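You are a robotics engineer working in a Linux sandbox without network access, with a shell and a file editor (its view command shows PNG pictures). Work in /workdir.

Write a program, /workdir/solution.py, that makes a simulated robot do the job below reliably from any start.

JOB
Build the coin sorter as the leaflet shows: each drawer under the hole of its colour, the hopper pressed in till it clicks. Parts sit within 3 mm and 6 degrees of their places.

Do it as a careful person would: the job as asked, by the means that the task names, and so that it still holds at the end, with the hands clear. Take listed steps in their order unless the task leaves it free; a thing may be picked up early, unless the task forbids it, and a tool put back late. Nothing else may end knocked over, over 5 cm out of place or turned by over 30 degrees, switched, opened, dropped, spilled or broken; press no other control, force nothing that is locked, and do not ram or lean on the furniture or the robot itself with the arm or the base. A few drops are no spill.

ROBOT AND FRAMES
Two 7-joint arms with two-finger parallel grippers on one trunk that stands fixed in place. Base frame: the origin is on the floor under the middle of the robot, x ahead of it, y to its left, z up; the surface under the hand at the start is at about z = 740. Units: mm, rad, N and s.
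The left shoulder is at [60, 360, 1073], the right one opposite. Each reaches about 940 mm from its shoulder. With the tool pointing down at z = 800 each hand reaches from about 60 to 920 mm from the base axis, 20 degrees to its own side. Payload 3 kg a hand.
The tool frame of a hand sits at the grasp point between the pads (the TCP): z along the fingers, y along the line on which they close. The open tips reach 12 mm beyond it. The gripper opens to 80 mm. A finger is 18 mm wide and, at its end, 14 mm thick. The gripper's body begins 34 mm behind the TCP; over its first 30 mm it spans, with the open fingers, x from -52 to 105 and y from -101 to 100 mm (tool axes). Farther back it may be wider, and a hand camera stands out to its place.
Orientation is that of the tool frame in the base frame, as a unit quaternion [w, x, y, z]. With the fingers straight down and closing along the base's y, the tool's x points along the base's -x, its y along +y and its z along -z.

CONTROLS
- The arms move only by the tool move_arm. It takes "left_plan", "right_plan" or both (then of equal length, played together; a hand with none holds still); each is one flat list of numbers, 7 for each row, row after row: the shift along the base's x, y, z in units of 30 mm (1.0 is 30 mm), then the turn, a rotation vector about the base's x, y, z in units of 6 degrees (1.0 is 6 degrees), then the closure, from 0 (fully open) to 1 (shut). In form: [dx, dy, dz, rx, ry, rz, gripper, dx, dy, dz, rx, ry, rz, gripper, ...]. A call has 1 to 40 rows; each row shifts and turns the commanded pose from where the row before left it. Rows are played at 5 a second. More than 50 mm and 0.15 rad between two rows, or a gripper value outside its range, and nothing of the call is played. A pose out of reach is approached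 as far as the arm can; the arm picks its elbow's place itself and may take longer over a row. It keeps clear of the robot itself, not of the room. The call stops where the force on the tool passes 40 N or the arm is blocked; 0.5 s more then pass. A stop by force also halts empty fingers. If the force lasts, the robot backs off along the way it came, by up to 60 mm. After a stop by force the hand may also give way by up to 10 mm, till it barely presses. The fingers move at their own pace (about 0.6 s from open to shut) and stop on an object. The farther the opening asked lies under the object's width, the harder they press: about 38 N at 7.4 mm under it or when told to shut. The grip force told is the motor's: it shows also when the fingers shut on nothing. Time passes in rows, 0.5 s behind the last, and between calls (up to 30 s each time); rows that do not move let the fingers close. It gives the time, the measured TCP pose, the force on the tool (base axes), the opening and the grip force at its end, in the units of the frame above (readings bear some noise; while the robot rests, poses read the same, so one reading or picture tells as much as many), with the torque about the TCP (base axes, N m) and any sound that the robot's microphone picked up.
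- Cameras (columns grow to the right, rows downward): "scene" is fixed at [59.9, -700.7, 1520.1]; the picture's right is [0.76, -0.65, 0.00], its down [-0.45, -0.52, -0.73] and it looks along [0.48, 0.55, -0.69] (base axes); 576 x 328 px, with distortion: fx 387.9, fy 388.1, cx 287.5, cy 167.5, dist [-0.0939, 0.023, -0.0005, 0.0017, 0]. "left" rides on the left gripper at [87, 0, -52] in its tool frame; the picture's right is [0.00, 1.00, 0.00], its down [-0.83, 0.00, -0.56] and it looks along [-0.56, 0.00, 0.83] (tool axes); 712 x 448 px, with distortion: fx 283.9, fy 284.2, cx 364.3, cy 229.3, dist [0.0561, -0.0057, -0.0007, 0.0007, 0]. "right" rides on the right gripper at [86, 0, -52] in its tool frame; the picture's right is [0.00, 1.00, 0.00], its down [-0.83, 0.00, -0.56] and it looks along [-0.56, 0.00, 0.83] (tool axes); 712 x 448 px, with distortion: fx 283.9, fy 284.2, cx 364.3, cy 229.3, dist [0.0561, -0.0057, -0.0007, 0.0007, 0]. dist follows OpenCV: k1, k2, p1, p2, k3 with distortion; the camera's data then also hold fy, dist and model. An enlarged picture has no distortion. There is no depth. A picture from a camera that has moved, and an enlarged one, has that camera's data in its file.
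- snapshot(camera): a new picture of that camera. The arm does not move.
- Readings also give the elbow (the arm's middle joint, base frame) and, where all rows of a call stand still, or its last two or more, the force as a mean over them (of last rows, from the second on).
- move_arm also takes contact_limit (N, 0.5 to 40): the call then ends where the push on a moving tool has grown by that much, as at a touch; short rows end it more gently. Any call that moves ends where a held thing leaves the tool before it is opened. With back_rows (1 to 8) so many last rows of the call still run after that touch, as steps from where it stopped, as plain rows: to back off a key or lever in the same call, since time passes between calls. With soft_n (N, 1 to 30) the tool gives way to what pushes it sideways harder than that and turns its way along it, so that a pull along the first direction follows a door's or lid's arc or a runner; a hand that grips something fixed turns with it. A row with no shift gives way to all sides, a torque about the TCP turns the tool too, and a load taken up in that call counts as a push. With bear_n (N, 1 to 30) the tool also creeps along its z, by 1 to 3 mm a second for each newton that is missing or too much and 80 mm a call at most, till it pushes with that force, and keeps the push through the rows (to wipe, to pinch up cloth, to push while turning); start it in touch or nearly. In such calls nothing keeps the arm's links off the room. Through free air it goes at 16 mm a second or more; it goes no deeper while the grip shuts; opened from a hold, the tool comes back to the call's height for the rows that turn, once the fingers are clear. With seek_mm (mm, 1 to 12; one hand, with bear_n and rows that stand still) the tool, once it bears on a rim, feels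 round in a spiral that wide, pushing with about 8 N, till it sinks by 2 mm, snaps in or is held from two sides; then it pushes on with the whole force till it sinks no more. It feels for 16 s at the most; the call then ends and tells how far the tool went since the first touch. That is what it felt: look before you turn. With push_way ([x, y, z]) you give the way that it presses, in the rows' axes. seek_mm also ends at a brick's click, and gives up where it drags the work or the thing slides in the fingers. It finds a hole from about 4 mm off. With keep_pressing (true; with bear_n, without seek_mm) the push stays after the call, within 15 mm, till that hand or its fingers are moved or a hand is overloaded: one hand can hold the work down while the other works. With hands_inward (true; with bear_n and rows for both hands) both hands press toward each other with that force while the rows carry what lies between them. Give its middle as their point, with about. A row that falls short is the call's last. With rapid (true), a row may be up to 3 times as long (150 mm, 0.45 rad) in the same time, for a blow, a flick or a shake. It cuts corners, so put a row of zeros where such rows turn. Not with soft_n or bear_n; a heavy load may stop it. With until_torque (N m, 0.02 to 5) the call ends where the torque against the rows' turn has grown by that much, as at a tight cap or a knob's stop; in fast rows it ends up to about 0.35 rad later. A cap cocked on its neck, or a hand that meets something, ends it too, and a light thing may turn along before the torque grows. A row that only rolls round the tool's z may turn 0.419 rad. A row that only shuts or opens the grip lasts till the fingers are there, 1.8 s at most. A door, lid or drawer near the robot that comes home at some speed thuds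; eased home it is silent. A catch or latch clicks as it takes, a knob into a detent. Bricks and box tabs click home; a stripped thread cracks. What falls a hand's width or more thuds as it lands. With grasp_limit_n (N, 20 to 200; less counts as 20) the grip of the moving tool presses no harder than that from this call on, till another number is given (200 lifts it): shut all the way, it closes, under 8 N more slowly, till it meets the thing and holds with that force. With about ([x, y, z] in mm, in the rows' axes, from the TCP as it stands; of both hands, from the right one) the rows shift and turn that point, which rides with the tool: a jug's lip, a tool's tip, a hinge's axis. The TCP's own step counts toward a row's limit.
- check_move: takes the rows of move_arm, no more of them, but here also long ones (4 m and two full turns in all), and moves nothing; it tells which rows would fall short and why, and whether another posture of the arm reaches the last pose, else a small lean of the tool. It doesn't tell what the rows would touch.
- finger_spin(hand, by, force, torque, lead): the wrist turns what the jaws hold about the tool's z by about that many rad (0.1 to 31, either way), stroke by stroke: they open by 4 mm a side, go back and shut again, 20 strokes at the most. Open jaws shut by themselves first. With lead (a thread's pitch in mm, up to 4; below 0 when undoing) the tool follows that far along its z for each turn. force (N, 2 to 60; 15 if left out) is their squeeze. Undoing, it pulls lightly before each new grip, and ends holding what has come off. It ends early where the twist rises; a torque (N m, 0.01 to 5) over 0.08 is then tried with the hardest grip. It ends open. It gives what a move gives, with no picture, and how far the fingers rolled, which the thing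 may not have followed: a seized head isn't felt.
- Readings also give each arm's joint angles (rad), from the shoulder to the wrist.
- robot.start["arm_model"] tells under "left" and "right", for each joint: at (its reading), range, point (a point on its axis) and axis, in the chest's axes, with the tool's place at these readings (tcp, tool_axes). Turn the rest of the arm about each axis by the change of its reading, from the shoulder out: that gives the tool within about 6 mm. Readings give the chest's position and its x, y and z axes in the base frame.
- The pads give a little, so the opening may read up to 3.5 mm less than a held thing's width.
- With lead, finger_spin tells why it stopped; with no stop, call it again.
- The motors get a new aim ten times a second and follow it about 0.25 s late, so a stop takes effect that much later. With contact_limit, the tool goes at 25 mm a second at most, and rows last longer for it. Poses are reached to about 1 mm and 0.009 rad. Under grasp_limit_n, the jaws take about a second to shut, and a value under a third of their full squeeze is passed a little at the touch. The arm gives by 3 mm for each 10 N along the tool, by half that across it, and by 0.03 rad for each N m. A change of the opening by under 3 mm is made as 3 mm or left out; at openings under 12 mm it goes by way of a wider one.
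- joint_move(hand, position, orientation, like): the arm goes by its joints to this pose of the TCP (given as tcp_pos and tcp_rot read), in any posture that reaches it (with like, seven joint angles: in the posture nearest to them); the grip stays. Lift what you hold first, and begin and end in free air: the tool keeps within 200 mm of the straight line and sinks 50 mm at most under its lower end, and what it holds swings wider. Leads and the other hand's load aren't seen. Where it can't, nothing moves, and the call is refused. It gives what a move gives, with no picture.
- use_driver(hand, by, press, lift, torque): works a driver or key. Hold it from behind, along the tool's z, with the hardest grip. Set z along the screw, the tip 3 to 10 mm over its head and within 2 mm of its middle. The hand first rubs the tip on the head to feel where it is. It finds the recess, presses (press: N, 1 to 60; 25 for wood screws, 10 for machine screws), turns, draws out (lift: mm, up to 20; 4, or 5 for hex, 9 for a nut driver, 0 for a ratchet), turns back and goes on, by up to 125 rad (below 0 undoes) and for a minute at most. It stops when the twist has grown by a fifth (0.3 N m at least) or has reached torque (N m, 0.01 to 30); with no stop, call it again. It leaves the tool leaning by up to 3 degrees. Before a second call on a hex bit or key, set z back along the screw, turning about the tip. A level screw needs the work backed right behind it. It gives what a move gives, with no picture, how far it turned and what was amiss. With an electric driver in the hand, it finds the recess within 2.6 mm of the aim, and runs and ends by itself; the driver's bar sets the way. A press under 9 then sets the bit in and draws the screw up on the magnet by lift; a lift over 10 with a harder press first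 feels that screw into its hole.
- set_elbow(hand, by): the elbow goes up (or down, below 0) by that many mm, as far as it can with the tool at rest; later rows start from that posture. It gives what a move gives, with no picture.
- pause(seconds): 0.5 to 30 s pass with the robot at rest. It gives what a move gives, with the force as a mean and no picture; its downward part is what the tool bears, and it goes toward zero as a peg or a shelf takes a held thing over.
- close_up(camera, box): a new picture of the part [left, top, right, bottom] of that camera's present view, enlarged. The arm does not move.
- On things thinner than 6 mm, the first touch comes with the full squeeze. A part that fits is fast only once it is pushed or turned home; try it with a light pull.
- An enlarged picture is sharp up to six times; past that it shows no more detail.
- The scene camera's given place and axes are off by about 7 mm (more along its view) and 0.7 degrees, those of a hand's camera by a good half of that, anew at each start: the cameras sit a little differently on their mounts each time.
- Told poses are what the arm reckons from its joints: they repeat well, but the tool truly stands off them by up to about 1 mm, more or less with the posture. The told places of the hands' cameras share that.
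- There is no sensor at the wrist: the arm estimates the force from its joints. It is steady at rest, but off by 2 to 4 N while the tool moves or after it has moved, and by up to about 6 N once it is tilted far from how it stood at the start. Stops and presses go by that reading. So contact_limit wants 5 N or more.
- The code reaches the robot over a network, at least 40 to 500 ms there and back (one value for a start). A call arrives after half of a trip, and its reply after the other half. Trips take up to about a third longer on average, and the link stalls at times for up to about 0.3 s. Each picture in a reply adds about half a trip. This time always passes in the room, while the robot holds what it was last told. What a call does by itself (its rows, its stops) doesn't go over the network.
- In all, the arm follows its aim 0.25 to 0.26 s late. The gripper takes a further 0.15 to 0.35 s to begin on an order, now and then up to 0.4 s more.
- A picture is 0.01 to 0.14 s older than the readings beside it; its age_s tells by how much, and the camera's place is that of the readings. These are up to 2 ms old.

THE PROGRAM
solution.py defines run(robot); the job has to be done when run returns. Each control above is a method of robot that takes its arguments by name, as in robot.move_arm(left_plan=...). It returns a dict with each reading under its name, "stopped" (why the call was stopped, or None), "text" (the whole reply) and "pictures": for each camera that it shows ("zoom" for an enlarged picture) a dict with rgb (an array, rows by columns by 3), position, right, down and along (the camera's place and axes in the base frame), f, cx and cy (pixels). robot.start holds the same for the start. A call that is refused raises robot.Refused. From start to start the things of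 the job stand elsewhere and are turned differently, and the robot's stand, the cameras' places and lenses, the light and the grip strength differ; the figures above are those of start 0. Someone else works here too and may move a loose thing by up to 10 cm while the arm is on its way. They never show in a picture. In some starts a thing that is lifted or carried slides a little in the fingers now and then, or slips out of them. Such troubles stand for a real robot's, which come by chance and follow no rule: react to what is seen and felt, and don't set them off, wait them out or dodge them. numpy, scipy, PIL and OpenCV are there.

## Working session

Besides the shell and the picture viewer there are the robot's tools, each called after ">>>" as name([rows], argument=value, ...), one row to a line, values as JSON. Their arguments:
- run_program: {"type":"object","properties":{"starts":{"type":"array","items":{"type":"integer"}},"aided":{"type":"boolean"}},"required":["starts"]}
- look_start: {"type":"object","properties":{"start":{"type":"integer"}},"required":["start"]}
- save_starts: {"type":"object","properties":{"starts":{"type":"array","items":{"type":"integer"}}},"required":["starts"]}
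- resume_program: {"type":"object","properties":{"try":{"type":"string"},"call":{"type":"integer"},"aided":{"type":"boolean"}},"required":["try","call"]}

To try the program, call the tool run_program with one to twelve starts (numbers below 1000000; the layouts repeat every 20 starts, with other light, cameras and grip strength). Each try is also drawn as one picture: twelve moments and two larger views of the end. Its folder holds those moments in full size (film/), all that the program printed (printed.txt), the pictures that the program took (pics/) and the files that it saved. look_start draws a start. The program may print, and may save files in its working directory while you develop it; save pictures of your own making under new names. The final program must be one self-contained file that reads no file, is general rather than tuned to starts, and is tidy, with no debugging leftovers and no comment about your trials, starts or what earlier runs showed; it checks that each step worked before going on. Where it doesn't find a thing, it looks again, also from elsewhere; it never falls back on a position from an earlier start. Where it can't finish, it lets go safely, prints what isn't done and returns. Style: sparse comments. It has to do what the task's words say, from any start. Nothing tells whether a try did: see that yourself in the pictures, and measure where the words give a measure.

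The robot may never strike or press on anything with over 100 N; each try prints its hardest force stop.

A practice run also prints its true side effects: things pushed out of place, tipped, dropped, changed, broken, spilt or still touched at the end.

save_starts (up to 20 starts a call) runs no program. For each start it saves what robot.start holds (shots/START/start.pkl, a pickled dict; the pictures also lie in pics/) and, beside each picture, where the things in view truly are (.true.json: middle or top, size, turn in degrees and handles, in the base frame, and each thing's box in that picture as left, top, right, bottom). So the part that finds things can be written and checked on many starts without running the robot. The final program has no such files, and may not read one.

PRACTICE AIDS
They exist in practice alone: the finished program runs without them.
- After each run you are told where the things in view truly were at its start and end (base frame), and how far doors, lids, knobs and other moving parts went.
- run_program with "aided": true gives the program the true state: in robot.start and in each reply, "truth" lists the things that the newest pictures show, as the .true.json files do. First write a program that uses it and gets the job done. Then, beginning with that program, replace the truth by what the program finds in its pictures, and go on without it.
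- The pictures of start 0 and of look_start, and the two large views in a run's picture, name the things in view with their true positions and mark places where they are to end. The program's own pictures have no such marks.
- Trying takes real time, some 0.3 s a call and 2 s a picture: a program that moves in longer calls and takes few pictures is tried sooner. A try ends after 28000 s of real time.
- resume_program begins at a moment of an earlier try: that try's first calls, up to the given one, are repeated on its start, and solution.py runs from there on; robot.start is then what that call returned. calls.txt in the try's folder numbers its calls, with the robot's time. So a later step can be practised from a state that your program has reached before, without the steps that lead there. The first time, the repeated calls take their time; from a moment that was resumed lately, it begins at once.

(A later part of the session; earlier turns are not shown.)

View /workdir/runs/015_start7/film.png

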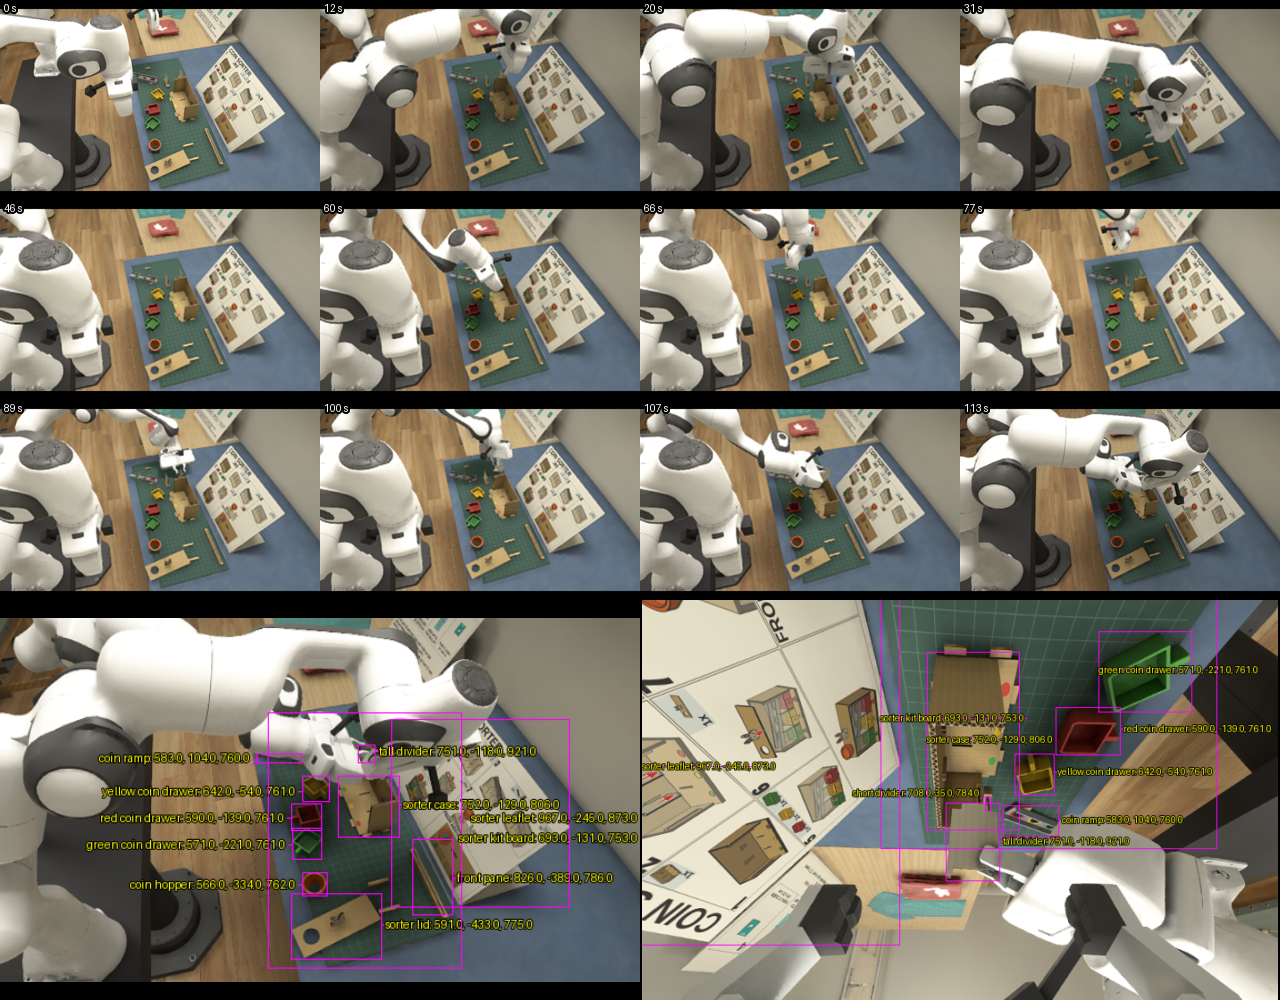

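```bash
cd /workdir && tail -22 runs/015_start7/calls.txt | tr '\n' ';'; cat runs/015_start7/printed.txt | head -3 | cut -c1-200; ls runs/015_start7/film
```

```text
47 81.6 s pause;48 81.8 s close_up;49 83.3 s move_arm;50 86.0 s move_arm;51 86.9 s move_arm;52 87.9 s move_arm;53 88.8 s move_arm;54 89.7 s move_arm;55 90.9 s pause;56 91.1 s close_up;57 92.8 s move_arm;58 94.1 s move_arm;59 95.0 s move_arm;60 97.3 s move_arm;61 100.5 s joint_move;62 102.5 s joint_move;63 104.6 s joint_move;64 106.8 s joint_move;65 107.8 s move_arm;66 111.2 s move_arm;67 112.4 s pause;68 112.6 s close_up;{'green drawer': [-179.0, -80.0, -11.0, 1.0, -2.0, 34.0], 'red drawer': [-155.0, -2.0, -10.0, 1.0, -1.0, -1.0], 'lid': [-164.0, -296.0, -5.0, -4.0, -3.0, 99.0], 'hopper': [-197.0, -199.0, -11.0, 0.0, 
take True 3.8
REFUSED left [790.3  35.3 940.7] [ 733.71 -117.78  978.42] [0.23 0.88 0.02 1.28 1.3  1.07 1.13] [ 1.15  0.88 -0.7   1.44 -1.14  0.3  -1.24] it found no way there; nothing moved
00_0s.png
01_12s.png
02_20s.png
03_31s.png
04_46s.png
05_60s.png
06_66s.png
07_77s.png
08_89s.png
09_100s.png
10_107s.png
11_113s.png
```

```bash
cd /workdir; ls; wc -l src/*.py dev/*.py; cat src/10_geom.py src/20_kit.py
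```

```text
K.pkl
K2.pkl
K3.pkl
K4.pkl
cal1.py
cal2.py
cal3.py
cal4.py
data
dev
gview.py
kin.py
m.png
m2.png
m3.png
m_scene.png
mk
mont.py
parts.py
pics
runs
shots
solution.py
src
start0
tab.py
tri.py
  119 src/10_geom.py
  232 src/20_kit.py
  226 src/30_vision.py
  206 src/40_arm.py
  148 src/50_cell.py
  222 src/60_build.py
   13 dev/bars.py
   43 dev/base.py
   29 dev/collect.py
   18 dev/det.py
   43 dev/finger.py
   76 dev/lib.py
  109 dev/off.py
   40 dev/t1.py
   12 dev/t2.py
   27 dev/wrap.py
 1563 total
"""Build the coin sorter: dividers, ramp, pane, drawers, lid, hopper.

Lengths are mm, angles degrees, poses 4x4 matrices. The case frame has its origin on
the middle of the case's floor, x toward the back wall and y toward the green bay.
"""
import itertools
from collections import namedtuple
from contextlib import suppress

import cv2
import numpy as np
from scipy.optimize import least_squares
from scipy.spatial.transform import Rotation


class Trouble(Exception):
    """A step did not work out."""


# ---------------------------------------------------------------- geometry

def at(x=0.0, y=0.0, z=0.0):
    T = np.eye(4)
    T[:3, 3] = x, y, z
    return T


def twist(move, turn):
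    T = at(*move)
    T[:3, :3] = Rotation.from_rotvec(turn, degrees=True).as_matrix()
    return T


def rx(a):
    return twist((0, 0, 0), (a, 0, 0))


def ry(a):
    return twist((0, 0, 0), (0, a, 0))


def rz(a):
    return twist((0, 0, 0), (0, 0, a))


inv, norm = np.linalg.inv, np.linalg.norm
DOWN = ry(180)


def put(T, points):
    return np.asarray(points, float) @ T[:3, :3].T + T[:3, 3]


def delta(A, B):
    """Shift and turn, in base axes, that take pose A to pose B."""
    return B[:3, 3] - A[:3, 3], Rotation.from_matrix(B[:3, :3] @ A[:3, :3].T).as_rotvec(degrees=True)


def near(A, B, mm, degrees):
    move, turn = delta(A, B)
    return norm(move) <= mm and norm(turn) <= degrees


def nudged(T, move, turn, about=None):
    about = T[:3, 3] if about is None else about
    return twist(about + move, turn) @ at(*-about) @ T


def route(stops, step=8.0):
    """Poses along straight lines from stop to stop."""
    poses = [stops[0]]
    for A, B in itertools.pairwise(stops):
        move, turn = delta(A, B)
        n = int(np.ceil(max(norm(move), 2.5 * norm(turn)) / step))
        poses += [nudged(A, move * k / n, turn * k / n) for k in range(1, n + 1)]
    return poses


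def box(xs, ys, zs):
    """A box is the matrix that maps the cube from -1 to 1 onto it."""
    spans = np.array([xs, ys, zs], float)
    return at(*spans.mean(1)) @ np.diag([*np.ptp(spans, axis=1) / 2, 1])


CUBE = np.array(list(itertools.product((-1, 1), repeat=3)), float)
NOTHING = np.zeros((0, 4, 4))


def corners(boxes):
    return np.vstack([put(b, CUBE) for b in boxes])


def clearance(A, B, enough=60.0):
    """Least gap between two sets of boxes, by separating axes."""
    d = B[None, :, :3, 3] - A[:, None, :3, 3]
    size_a, size_b = norm(A[:, :3, :3], axis=(1, 2)), norm(B[:, :3, :3], axis=(1, 2))
    i, j = np.nonzero(norm(d, axis=2) - size_a[:, None] - size_b < enough)
    if not len(i):
        return enough
    a, b = A[i, :3, :3].swapaxes(1, 2), B[j, :3, :3].swapaxes(1, 2)
    axes = np.concatenate([a, b, np.cross(a[:, :, None], b[:, None]).reshape(-1, 9, 3), d[i, j, None]], 1)
    axes /= norm(axes, axis=2, keepdims=True) + 1e-9
    reach = np.abs(axes @ np.concatenate([a, b], 1).swapaxes(1, 2)).sum(2)
    gaps = np.abs(axes @ d[i, j, :, None])[..., 0] - reach
    return min(enough, np.where(norm(axes, axis=2) > 0.5, gaps, -1e3).max(1).min())


def in_sight(points, eye, boxes, skin=0.15):
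    """Which points the eye sees past the boxes, these shrunk by skin."""
    if not len(boxes):
        return np.ones(len(points), bool)
    W = inv(boxes)
    half = (1 - skin / norm(boxes[:, :3, :3], axis=1))[:, None]
    start = points @ W[:, :3, :3].swapaxes(1, 2) + W[:, None, :3, 3]
    ray = (W[:, :3, :3] @ eye + W[:, :3, 3])[:, None] - start + 1e-12
    a, b = (-half - start) / ray, (half - start) / ray
    return ~(np.minimum(a, b).max(2).clip(0) < np.maximum(a, b).min(2).clip(None, 1)).any(0)


# ---------------------------------------------------------------- the kit

class Shape:
    """Solid boxes, and points with directions along the edges that a camera can see."""

    def __init__(self):
        self.boxes, self.points, self.ways = NOTHING, np.zeros((0, 3)), np.zeros((0, 3))

    def solid(self, xs, ys, zs):
        self.boxes = np.vstack([self.boxes, [box(xs, ys, zs)]])

    def edges(self, *path, step=3.0):
        for a, b in itertools.pairwise(np.array(path, float)):
            n = max(2, round(norm(b - a) / step))
            t = np.linspace(0, 1, n + 2)[1:-1, None]
            self.points = np.vstack([self.points, a + t * (b - a)])
            self.ways = np.vstack([self.ways, [(b - a) / norm(b - a)] * n])

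    def outline(self, polygon, z, step=3.0):
        self.edges(*[(x, y, z) for x, y in [*polygon, polygon[0]]], step=step)

    def prism(self, polygon, zs, step=3.0):
        for z in zs:
            self.outline(polygon, z, step)
        for x, y in polygon:
            self.edges((x, y, zs[0]), (x, y, zs[1]), step=step)

    def ring(self, x, y, z, radius, aspect=1.0, n=28):
        a = np.arange(n) * 2 * np.pi / n
        ways = np.c_[-np.sin(a), aspect * np.cos(a), 0 * a]
        self.points = np.vstack([self.points, radius * np.c_[np.cos(a), aspect * np.sin(a), 0 * a] + (x, y, z)])
        self.ways = np.vstack([self.ways, ways / norm(ways, axis=1)[:, None]])


def rectangle(xs, ys):
    return [(xs[0], ys[0]), (xs[1], ys[0]), (xs[1], ys[1]), (xs[0], ys[1])]


MAT, RIM = -10.2, 107.7
BAYS = {"green": 59.33, "yellow": 0.0, "red": -59.33}
DOTS_X, SLOT_X, SLOT_Y = -35.95, 12.85, 29.65


def case_shape():
    s = Shape()
    s.solid((-45, 44.8), (-92.7, 92.7), (MAT, 0))
    s.solid((38.8, 44.8), (-92.7, 92.7), (0, RIM))
    s.edges((-22, 92.7, 0), (-45, 92.7, 0), (-45, -92.7, 0), (-22, -92.7, 0), step=4)
    s.edges((-22, 86.8, 0), (38.8, 86.8, 0), (38.8, -86.8, 0), (-22, -86.8, 0), step=6)
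    s.outline([(-22, 92.7), (44.8, 92.7), (44.8, -92.7), (-22, -92.7),
               (-22, -86.8), (38.8, -86.8), (38.8, 86.8), (-22, 86.8)], RIM, step=5)
    for side in (1, -1):
        s.solid((-22, 44.8), (side * 86.8, side * 92.7), (0, RIM))
        s.solid((-21.2, -18.1), (side * 81.9, side * 86.8), (30, RIM))
        s.solid((-14.1, -10.9), (side * 81.9, side * 86.8), (30, RIM))
        s.edges((-22, side * 86.8, 28), (-22, side * 86.8, 0), (-22, side * 92.7, 0),
                (-22, side * 92.7, RIM), step=5)
        s.outline(rectangle((-2.28, 27.95), (side * SLOT_Y - 2.13, side * SLOT_Y + 2.13)), 0)
    for y in BAYS.values():
        s.ring(DOTS_X, y, 0, 5.89, 1.5, 20)
    return s


def finger_marks():
    """The borders of the black pads on the open fingers, in the tool frame."""
    s = Shape()
    for a, b in (((9.05, 49.15, 10.8), (9.55, 49.1, -4.3)), ((7.9, 47.95, -6.1), (-8, 47.95, -6.1)),
                 ((9.1, 47.9, -6), (8.4, 54, -5.7)), ((6.65, 40, 11.1), (7.9, 53.5, 10.4))):
        for side in (1, -1):
            s.edges(*np.array([a, b]) * (1, side, 1), step=1.5)
    return s


CASE, FINGER_MARKS = case_shape(), finger_marks()
HOLDERS = {"tall divider": (46.2, 164.6), "short divider": (-38.7, 164.6), "pane": (65.8, -262.0)}
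BOARD = np.array(
    [box((-214, 96), (-380, 380), (MAT - 7, MAT)), box((-330, 500), (-800, 800), (MAT - 200, MAT - 7))]
    + [at(*HOLDERS[n]) @ box((-7.3, 7.3), (-30.7, 30.7), (MAT, 8.5)) for n in ("tall divider", "short divider")]
    + [at(*HOLDERS["pane"]) @ box((-6.8, 6.8), (-90.8, 90.8), (MAT, 5.8))]
    + [at(-119, y) @ box((-15, 15), (-4, 4), (MAT, MAT + 11)) for y in (182, 312)]
    + [at(-44, y) @ box((-25, 25), (-4, 4), (MAT, MAT + 10)) for y in (-226, -298)])


def grid(xs, ys, z):
    return np.array([(x, y, z) for x in xs for y in ys], float)


def circle(x, y, z, radius, n=10):
    a = np.arange(n) * 2 * np.pi / n
    return np.c_[np.cos(a), np.sin(a), 0 * a] * radius + (x, y, z)


Grasp = namedtuple("Grasp", "pose width opening cost")


def pinch(point, yaw, tilt, width, opening, cost=0.0):
    """A grasp from above, turned by yaw; a positive tilt lifts the camera's side of the hand."""
    return Grasp(at(*point) @ rz(yaw) @ ry(tilt) @ DOWN, width, opening, cost)


class Part(Shape):
    """A piece of the kit.

    seat is its place in the case frame and entry the shift from there to where it starts to go in.
    grasps can put it in; spare grasps only serve to lay it down afresh.
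    paint lists (points, colour, weight): where it shows a colour or, if the weight is negative, must not.
    """
    paint, spare, stored, lying, round, clear_sight = (), (), None, 0.0, False, 0.6

    def __init__(self, name, seat, entry):
        super().__init__()
        self.name, self.seat, self.entry = name, seat, at(*entry)


class Divider(Part):
    """Origin between the tips of its ears, x along the sheet."""

    def __init__(self, name, height, side):
        super().__init__(name, at(SLOT_X, side * SLOT_Y, height), (0, 0, height - 13))
        self.stored = at(*HOLDERS[name], MAT + 11 + height) @ rz(-90)
        self.solid((-25.5, 25.5), (-2, 2), (-height, -9))
        self.solid((-13.5, 13.5), (-2, 2), (-height - 9, -height))
        half = [(0, -9), (19.3, -9), (19.3, -3), (21.2, 0), (25.5, 0), (25.5, -height),
                (14.9, -height), (14.9, -height - 6.5), (12.4, -height - 9), (0, -height - 9)]
        for side in (1, -1):
            self.solid((side * 19.9, side * 25.5), (-2, 2), (-9, 0))
            for y in (2, -2):
                self.edges(*[(side * x, y, z) for x, z in half])
            for x, z in half[1:6]:
                self.edges((side * x, -2, z), (side * x, 2, z), step=1)
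        self.grasps = [pinch((-19, 0, -17), 180, tilt, 4, 22, abs(tilt - 64) / 5) for tilt in (64, 60, 68, 56)]


class Ramp(Part):
    """Origin under its middle, x from the green end to the red."""
    HOLES = {"green": (-43.5, 11.0), "yellow": (7.5, 12.5), "red": (58.5, 14.0)}

    def __init__(self):
        super().__init__("ramp", at(SLOT_X, 0, 61.5) @ rz(-90) @ ry(15.1) @ at(-2), (0, 0, 76))
        self.solid((-86, 86), (-18.9, 18.9), (0, 3.2))
        for side in (1, -1):
            self.solid((-86, 86), (side * 16, side * 18.9), (0, 15))
            self.outline(rectangle((-86, 86), (side * 16, side * 18.9)), 15, 5)
            self.edges((-86, side * 18.9, 15), (-86, side * 18.9, 0), (86, side * 18.9, 0), (86, side * 18.9, 15), step=5)
            self.edges((side * 86, -16, 3.2), (side * 86, 16, 3.2))
        self.paint = [(grid((-80, -70, -20, 32, 82), (-9, 0, 9), 3), "grey", 2),
                      (grid(range(-80, 81, 16), (-17.5, 17.5), 12), "grey", 1),
                      (np.r_[grid(range(-80, 81, 20), (-29, 29), 7), grid((-95, 95), (-9, 0, 9), 3)], "grey", -1)]
        for colour, (x, radius) in self.HOLES.items():
            self.ring(x, 0, 3.2, radius)
            self.ring(x, 0, 3.2, radius + 5)
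            self.paint.append((circle(x, 0, 3.2, radius + 2.2, 8), colour, 1))
        self.grasps = [pinch((x, -17.45, 17 + abs(tilt) / 9), yaw, tilt, 2.9, 18, abs(x + 15) / 20 + abs(tilt) / 6 + yaw / 90)
                       for x in (-10, -15, -20, -45, -52, -60) for yaw in (0, 180) for tilt in (0, -8, 8)]
        self.spare = [pinch((x, 0, 15 + abs(tilt) / 9), yaw, tilt, 37.8, 54, abs(x) / 20 + abs(tilt) / 6)
                      for x in range(-60, 61, 15) for yaw in (0, 180) for tilt in (0, -20, 20)]


class Pane(Part):
    """Origin on the middle of its top edge."""

    def __init__(self):
        super().__init__("pane", at(-16.1, 0, 32.5 + 75), (0, 0, 82))
        self.stored = at(*HOLDERS["pane"], MAT + 2 + 75)
        self.solid((-1.5, 1.5), (-85.7, 85.7), (-75, 0))
        self.prism(rectangle((-1.5, 1.5), (-85.7, 85.7)), (-75, 0))
        self.grasps = [pinch((0, 0, -9), yaw, 0, 3, 22) for yaw in (90, -90)]


class Drawer(Part):
    """Origin under the middle of its tray, the handle toward -x."""

    def __init__(self, colour):
        super().__init__(colour + " drawer", at(11.8, BAYS[colour], 0), (-64, 0, 0))
        self.solid((-27, 22), (-26.65, 26.65), (0, 28))
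        self.solid((22, 27), (-23.65, 23.65), (0, 28))
        self.solid((-43.7, -27), (-4, 4), (5.7, 26.3))
        self.prism([(-27, -26.65), (22, -26.65), (27, -23.65), (27, 23.65), (22, 26.65), (-27, 26.65)], (0, 28))
        self.outline(rectangle((-23.9, 23.9), (-23.55, 23.55)), 28)
        self.prism(rectangle((-43.7, -27), (-4, 4)), (5.7, 26.3), 2)
        self.paint = [(grid((-24, -8, 8, 24), (-24, -8, 8, 24), 27), colour, 3),
                      (grid((-41, -37, -33), (0,), 24), colour, 1),
                      (grid((-41, -36), (-22, -13, 13, 22), 20), colour, -1),
                      (np.r_[grid((-20, 0, 20), (-35, 35), 20), grid((35,), (-20, 0, 20), 20)], colour, -2)]
        self.grasps = [pinch((-42.5, 0, z), 180, tilt, 8, 24, abs(tilt - 34) / 3 + (z - 20) / 3)
                       for tilt in (34, 31, 37) for z in (20, 23)]
        sides = [((x, 0, 22), yaw, 53.3, 68, 0) for x in (-12, 0, 10) for yaw in (0, 180)]
        walls = [((x, y, 24), yaw, 3.1, 18, 1) for x in (-6, 6) for y in (-25.1, 25.1) for yaw in (0, 180)]
        ends = [((25.5, 0, 24), yaw, 3.1, 18, 1) for yaw in (90, -90)] + [((-39, 0, 22), yaw, 8, 24, 1) for yaw in (0, 180)]
        self.spare = [pinch(point, yaw, tilt, width, opening, cost + abs(tilt) / 10)
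                      for point, yaw, width, opening, cost in sides + walls + ends for tilt in (0, -15, 15, 30)]


class Lid(Part):
    """Origin under the middle of its plate."""
    HOLE, lying = (1.5, 59.8), 10.0

    def __init__(self):
        super().__init__("lid", at(11.5, 0, RIM), (0, 0, 16))
        self.solid((-33.5, 33.5), (-92.7, 92.7), (0, 6))
        self.solid((-1.5, 4.5), (-21, 13), (6, 56))
        self.prism(rectangle((-33.5, 33.5), (-92.7, 92.7)), (0, 6), 4)
        self.ring(*self.HOLE, 6, 17.7, n=40)
        self.paint = [(grid((-28, 28), range(-87, 88, 29), 6), "card", 2),
                      (np.r_[circle(*self.HOLE, 6, 24), circle(1.5, -60, 6, 10, 5)], "card", 2),
                      (circle(*self.HOLE, 5, 9, 6), "card", -1.5),
                      (np.r_[grid((-41, 41), range(-87, 88, 29), 4), grid((-20, 0, 20), (-100, 100), 4)], "card", -2)]
        self.grasps = [pinch((1.5, -3.8, 27), yaw, tilt, 6, 26, tilt / 8 + (yaw > 0)) for yaw in (-90, 90) for tilt in (0, 12)]


class Hopper(Part):
    """Origin under its neck."""
    round = True

    def __init__(self):
        super().__init__("hopper", at(11.5 + Lid.HOLE[0], Lid.HOLE[1], RIM - 2), (0, 0, 18))
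        wall = [box((24.3, 26.4), (-6, 6), (20, 29.7)), box((15, 17), (-4, 4), (0, 6)),
                at(20.5, 0, 13) @ ry(34) @ box((-1, 1), (-5, 5), (-8.5, 8.5))]
        self.boxes = np.vstack([rz(turn) @ np.array(wall) for turn in range(0, 360, 30)])
        self.ring(0, 0, 30, 27, n=48)
        self.ring(0, 0, 30, 23.8, n=48)
        self.ring(0, 0, 0, 14.4, n=32)
        self.paint = [(circle(0, 0, 30, 25, 16), "orange", 2), (circle(0, 0, 25, 36, 12), "orange", -1)]
        self.grasps = [pinch((0, 0, 26), yaw, 0, 54, 74, yaw > 0) for yaw in (-90, 90)]


TALL, SHORT = Divider("tall divider", 78, 1), Divider("short divider", 62, -1)
RAMP, PANE, LID, HOPPER = Ramp(), Pane(), Lid(), Hopper()
DRAWERS = [Drawer(colour) for colour in BAYS]
LOOSE = [RAMP, *DRAWERS, LID, HOPPER]
```

```bash
cd /workdir; cat src/30_vision.py
```

```text
# ---------------------------------------------------------------- seeing

class View:
    """An undistorted picture with the pose of its camera."""

    def __init__(self, picture, mount=np.eye(4), hands=NOTHING, gain=1.0):
        self.rgb = (picture["rgb"] * gain).astype(np.float32)
        self.f, self.centre = picture["f"], np.array([picture["cx"], picture["cy"]])
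        self.size = np.array(self.rgb.shape[1::-1])
        self.told = at(*picture["position"])
        axes = np.array([picture["right"], picture["down"], picture["along"]]).T
        self.told[:3, :3] = Rotation.from_matrix(axes).as_matrix()
        self.hands = hands
        self.place(self.told @ mount)

    def place(self, pose):
        self.pose, self.eye, self.axes = pose, pose[:3, 3], pose[:3, :3]

    def project(self, points):
        p = (points - self.eye) @ self.axes
        depth = np.maximum(p[..., 2], 1.0)
        return self.centre + self.f * p[..., :2] / depth[..., None], depth

    def on_level(self, pixel, z):
        ray = self.axes @ np.append((pixel - self.centre) / self.f, 1)
        return self.eye + ray * (z - self.eye[2]) / ray[2]

    def inside(self, pixels, border=4):
        return ((pixels > border) & (pixels < self.size - border)).all(-1)

    def sample(self, image, pixels):
        pixels = pixels.astype(np.float32)
        return cv2.remap(image, pixels[..., 0], pixels[..., 1], cv2.INTER_LINEAR, borderMode=cv2.BORDER_REPLICATE)

    def visible_edges(self, shape, T, others):
        """Indices and image normals of the shape's edge points that this view shows."""
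        points = put(T, shape.points)
        pixels, depth = self.project(points)
        way = self.project(points + shape.ways @ T[:3, :3].T)[0] - pixels
        length = norm(way, axis=1)
        i = np.nonzero(self.inside(pixels) & (length > 0.25 * self.f / depth))[0]
        i = i[in_sight(points[i], self.eye, np.vstack([T @ shape.boxes, others]))]
        i = i[in_sight(points[i], self.eye, self.hands, skin=-1.0)]
        return i, way[i, ::-1] * (-1, 1) / length[i, None]

    def edge_candidates(self, pixels, normals, reach):
        """Offsets and strengths of the three best edges across each point."""
        step = max(0.5, reach / 14)
        image = cv2.GaussianBlur(self.rgb, (0, 0), max(0.8, step))
        offsets = np.arange(-np.ceil(reach / step) - 2, np.ceil(reach / step) + 3) * step
        grid = pixels[:, None] + offsets[:, None] * normals[:, None]
        along = normals[:, None, ::-1] * (-1, 1)
        profile = np.mean([self.sample(image, grid + k * along) for k in (-3, -1.5, 0, 1.5, 3)], 0)
        slope = norm(profile[:, 2:] - profile[:, :-2], axis=2)
        a, b, c = slope[:, :-2], slope[:, 1:-1], slope[:, 2:]
        peaks = np.where((b >= a) & (b > c), b, 0)
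        places = offsets[2:-2] + step * (0.5 * (a - c) / np.minimum(a - 2 * b + c, -1e-6)).clip(-1, 1)
        best = np.argsort(-peaks, axis=1)[:, :3]
        return np.take_along_axis(places, best, 1), np.take_along_axis(peaks, best, 1)


def fit(shape, T, views, others=NOTHING, reach=3.0, slack=(20, 20, 20, 20, 20, 20), axes=np.eye(4), contrast=10.0):
    """Pull a shape onto the edges in the views; slack (in axes) says how far it may go.

    Returns the pose and the share of its visible edge points that lie on an edge.
    """
    start, pivot = T, shape.points.mean(0)
    stiff = np.kron(np.eye(2), axes[:3, :3].T) / np.array(slack, float)[:, None]
    stiff = stiff.T @ stiff
    reaches = [reach * 0.55 ** k for k in range(8) if reach * 0.55 ** k > 0.7] + [0.6, 0.6]
    for mm in reaches:
        found = []
        for view in views:
            i, normals = view.visible_edges(shape, T, others)
            if len(i):
                pixels, depth = view.project(put(T, shape.points[i]))
                scale = view.f / np.median(depth)
                span = max(2.0, mm * scale)
                offsets, strength = view.edge_candidates(pixels, normals, span)
                trust = (strength / contrast - 0.15).clip(0, 1) * (1 + strength / contrast) ** 0.15
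                found.append((view, i, normals, (pixels * normals).sum(1)[:, None] + offsets, trust, span, scale))
        if sum(len(f[1]) for f in found) < 12:
            return start, 0.0
        for soften in (1.0, 0.7, 0.5, 0.35, 0.25):
            middle = put(T, pivot)
            moved = np.r_[middle - put(start, pivot), delta(start, T)[1]]
            H, g, hits = stiff.copy(), stiff @ moved, []
            for view, i, normals, places, trust, span, scale in found:
                points = put(T, shape.points[i])
                pixels, depth = view.project(points)
                errors = (pixels * normals).sum(1)[:, None] - places
                weights = trust / (1 + (errors / max(0.8, soften * span)) ** 2) ** 2
                pick = np.arange(len(i)), weights.argmax(1)
                pull = np.c_[view.f * normals, -((pixels - view.centre) * normals).sum(1)] @ view.axes.T
                pull /= depth[:, None]
                J = np.c_[pull, np.radians(np.cross(points - middle, pull))]
                w = weights[pick] / (0.5 + (0.3 * scale) ** 2)
                H, g = H + J.T @ (J * w[:, None]), g + J.T @ (w * errors[pick])
                hits.append((trust * (np.abs(errors) < max(0.9, 0.35 * scale))).max(1).clip(0, 0.5) * 2)
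            step = -np.linalg.solve(H, g)
            T = nudged(T, step[:3], step[3:], middle)
    return T, np.concatenate(hits).mean()


def best_guesses(shape, guesses, view, others=NOTHING, blur=1.0, count=3, contrast=10.0):
    """The few distinct poses among many whose edges lie best on those of the view."""
    i, normals = view.visible_edges(shape, guesses[len(guesses) // 2], others)
    if len(i) < 12:
        return [guesses[len(guesses) // 2]]
    keep = slice(None, None, len(i) // 160 + 1)
    points, normals = shape.points[i[keep]], normals[keep]
    scale = view.f / view.project(guesses[0][:3, 3])[1]
    image = cv2.GaussianBlur(view.rgb, (0, 0), 1.0)
    gx, gy = cv2.Sobel(image, -1, 1, 0) / 8, cv2.Sobel(image, -1, 0, 1) / 8
    bins = np.round(np.arctan2(normals[:, 1], normals[:, 0]) * 12 / np.pi).astype(int) % 12
    pixels = view.project(points @ guesses[:, :3, :3].swapaxes(1, 2) + guesses[:, None, :3, 3])[0]
    pixels = pixels.round().astype(int).clip(0, view.size - 1)
    score = np.zeros(len(guesses))
    for k in set(bins):
        c, s = np.cos(k * np.pi / 12), np.sin(k * np.pi / 12)
        edge = ((norm(gx * c + gy * s, axis=2) - norm(gy * c - gx * s, axis=2)) / contrast).clip(0, 1)
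        edge = cv2.GaussianBlur(edge.astype(np.float32), (0, 0), max(0.8, 0.6 * blur * scale))
        score += edge[pixels[:, bins == k, 1], pixels[:, bins == k, 0]].sum(1)
    return distinct(guesses, score, count, 2.5 * blur, 3 * blur)


def spread(T, axes, **ranges):
    """Poses around T: a grid of (limit, step) along x, y, z and about a, b, c of a frame."""
    grids = [np.arange(-ranges[k][0], ranges[k][0] + 1e-6, ranges[k][1]) if k in ranges else [0.0] for k in "xyzabc"]
    grid = np.array(list(itertools.product(*grids)))
    moves = np.tile(np.eye(4), (len(grid), 1, 1))
    moves[:, :3, 3] = grid[:, :3]
    moves[:, :3, :3] = Rotation.from_rotvec(grid[:, 3:], degrees=True).as_matrix()
    return axes @ moves @ inv(axes) @ T


def search(shape, guesses, views, others=NOTHING, blur=1.0, contrast=10.0, **options):
    starts = best_guesses(shape, guesses, views[0], others, blur, contrast=contrast)
    return max((fit(shape, T, views, others, 2 * blur, contrast=contrast, **options) for T in starts),
               key=lambda result: result[1])


def tints(rgb):
    """Masks of the kit's colours in a white-balanced picture."""
    h, s, v = cv2.split(cv2.cvtColor(cv2.GaussianBlur(rgb, (0, 0), 0.7) / 255, cv2.COLOR_RGB2HSV))
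    return {"green": (h > 80) & (h < 135) & (s > 0.33),
            "yellow": (h > 39) & (h < 66) & (s > 0.54),
            "red": ((h < 12) | (h > 335)) & (s > 0.4),
            "orange": (h > 13) & (h < 36) & (s > 0.6),
            "card": (h > 26) & (h < 55) & (s > 0.22) & (s < 0.58) & (v > 0.25),
            "grey": (s < 0.13) & (v > 0.22)}


def paint_maps(view, hiders):
    """For each colour +1 where it is, -1 where it is not and 0 where the view is blocked."""
    free = np.ones(view.rgb.shape[:2], np.float32)
    for b in np.vstack([hiders, view.hands]):
        pixels, depth = view.project(put(b, CUBE))
        if depth.min() > 5:
            cv2.fillConvexPoly(free, cv2.convexHull(pixels.round().astype(np.int32)), 0)
    free[[0, -1]] = free[:, [0, -1]] = 0
    maps = {colour: cv2.GaussianBlur(mask * np.float32(2) - 1, (0, 0), 1.0) * free
            for colour, mask in tints(view.rgb).items()}
    return {**maps, "free": free}


def paint_score(part, poses, view, maps):
    score = 0
    for points, colour, weight in part.paint:
        pixels = view.project(points @ poses[:, :3, :3].swapaxes(1, 2) + poses[:, None, :3, 3])[0]
        pixels = pixels.round().astype(int).clip(0, view.size - 1)
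        score = score + weight * maps[colour][pixels[..., 1], pixels[..., 0]].mean(1)
    return score / sum(abs(weight) for _, _, weight in part.paint)


def distinct(poses, scores, count, mm, degrees):
    chosen = []
    for k in np.argsort(-scores)[:400]:
        if len(chosen) < count and not any(near(poses[k], T, mm, degrees) for T in chosen):
            chosen.append(poses[k])
    return chosen


def exposure(part, T, view, maps):
    """The share of a part that lies in the open part of the view."""
    pixels = view.project(put(T, np.vstack([points for points, _, _ in part.paint])))[0]
    return view.sample(maps["free"], pixels[None]).mean()


def detect(part, view, maps, case, hiders):
    """The pose in which a loose part best explains the view, and how well it does."""
    points, colour, _ = part.paint[0]
    places = put(case, grid(range(-280, 150, 5), range(-480, 481, 5), MAT + part.lying))
    pixels = view.project(places + (0, 0, points[0, 2]))[0]
    span = round(50 * view.f / (view.eye[2] - places[0, 2]))
    plenty = cv2.blur(maps[colour].clip(0), (span, span))
    places = places[view.inside(pixels) & (view.sample(plenty, pixels[None])[0] > 0.2)]
    if not len(places):
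        return None, 0.0
    turns = [0] if part.round else range(0, 360, 8)
    poses = np.repeat([rz(turn) for turn in turns], len(places), 0)
    poses[:, :3, 3] = np.tile(places, (len(turns), 1))
    results = []
    for T in distinct(poses, paint_score(part, poses, view, maps), 4, 15, 30):
        around = spread(T, T, x=(6, 1.5), y=(6, 1.5), c=(6, 2))
        T = around[paint_score(part, around, view, maps).argmax()]
        if paint_score(part, T[None], view, maps)[0] > 0.3:
            T, score = search(part, spread(T, T @ at(z=10), x=(3, 1.5), y=(4.5, 1.5), z=(8, 4), a=(16, 8), b=(10, 5)),
                              [view], hiders, 1.5, slack=(10, 10, 5, 6, 6, 6))
            results.append((T, (score + paint_score(part, T[None], view, maps)[0]) / 2))
    return max(results, key=lambda result: result[1], default=(None, 0.0))


def find_dots(view, level):
    """A rough pose of the case from the three coloured dots on its apron."""
    spots, masks = [], tints(view.rgb)
    for colour in BAYS:
        _, _, stats, centres = cv2.connectedComponentsWithStats(masks[colour].astype(np.uint8))
        places = [view.on_level(c, level) for c in centres[1:]]
        spots.append([p for p, area in zip(places, stats[1:, 4]) if 50 < area * (norm(p - view.eye) / view.f) ** 2 < 400])
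    for green, yellow, red in itertools.product(*spots):
        row = green - red
        if abs(norm(row) - 2 * BAYS["green"]) < 9 and norm(green + red - 2 * yellow) < 8:
            yield at(*(green + red) / 2) @ rz(np.degrees(np.arctan2(-row[0], row[1]))) @ at(-DOTS_X)
```

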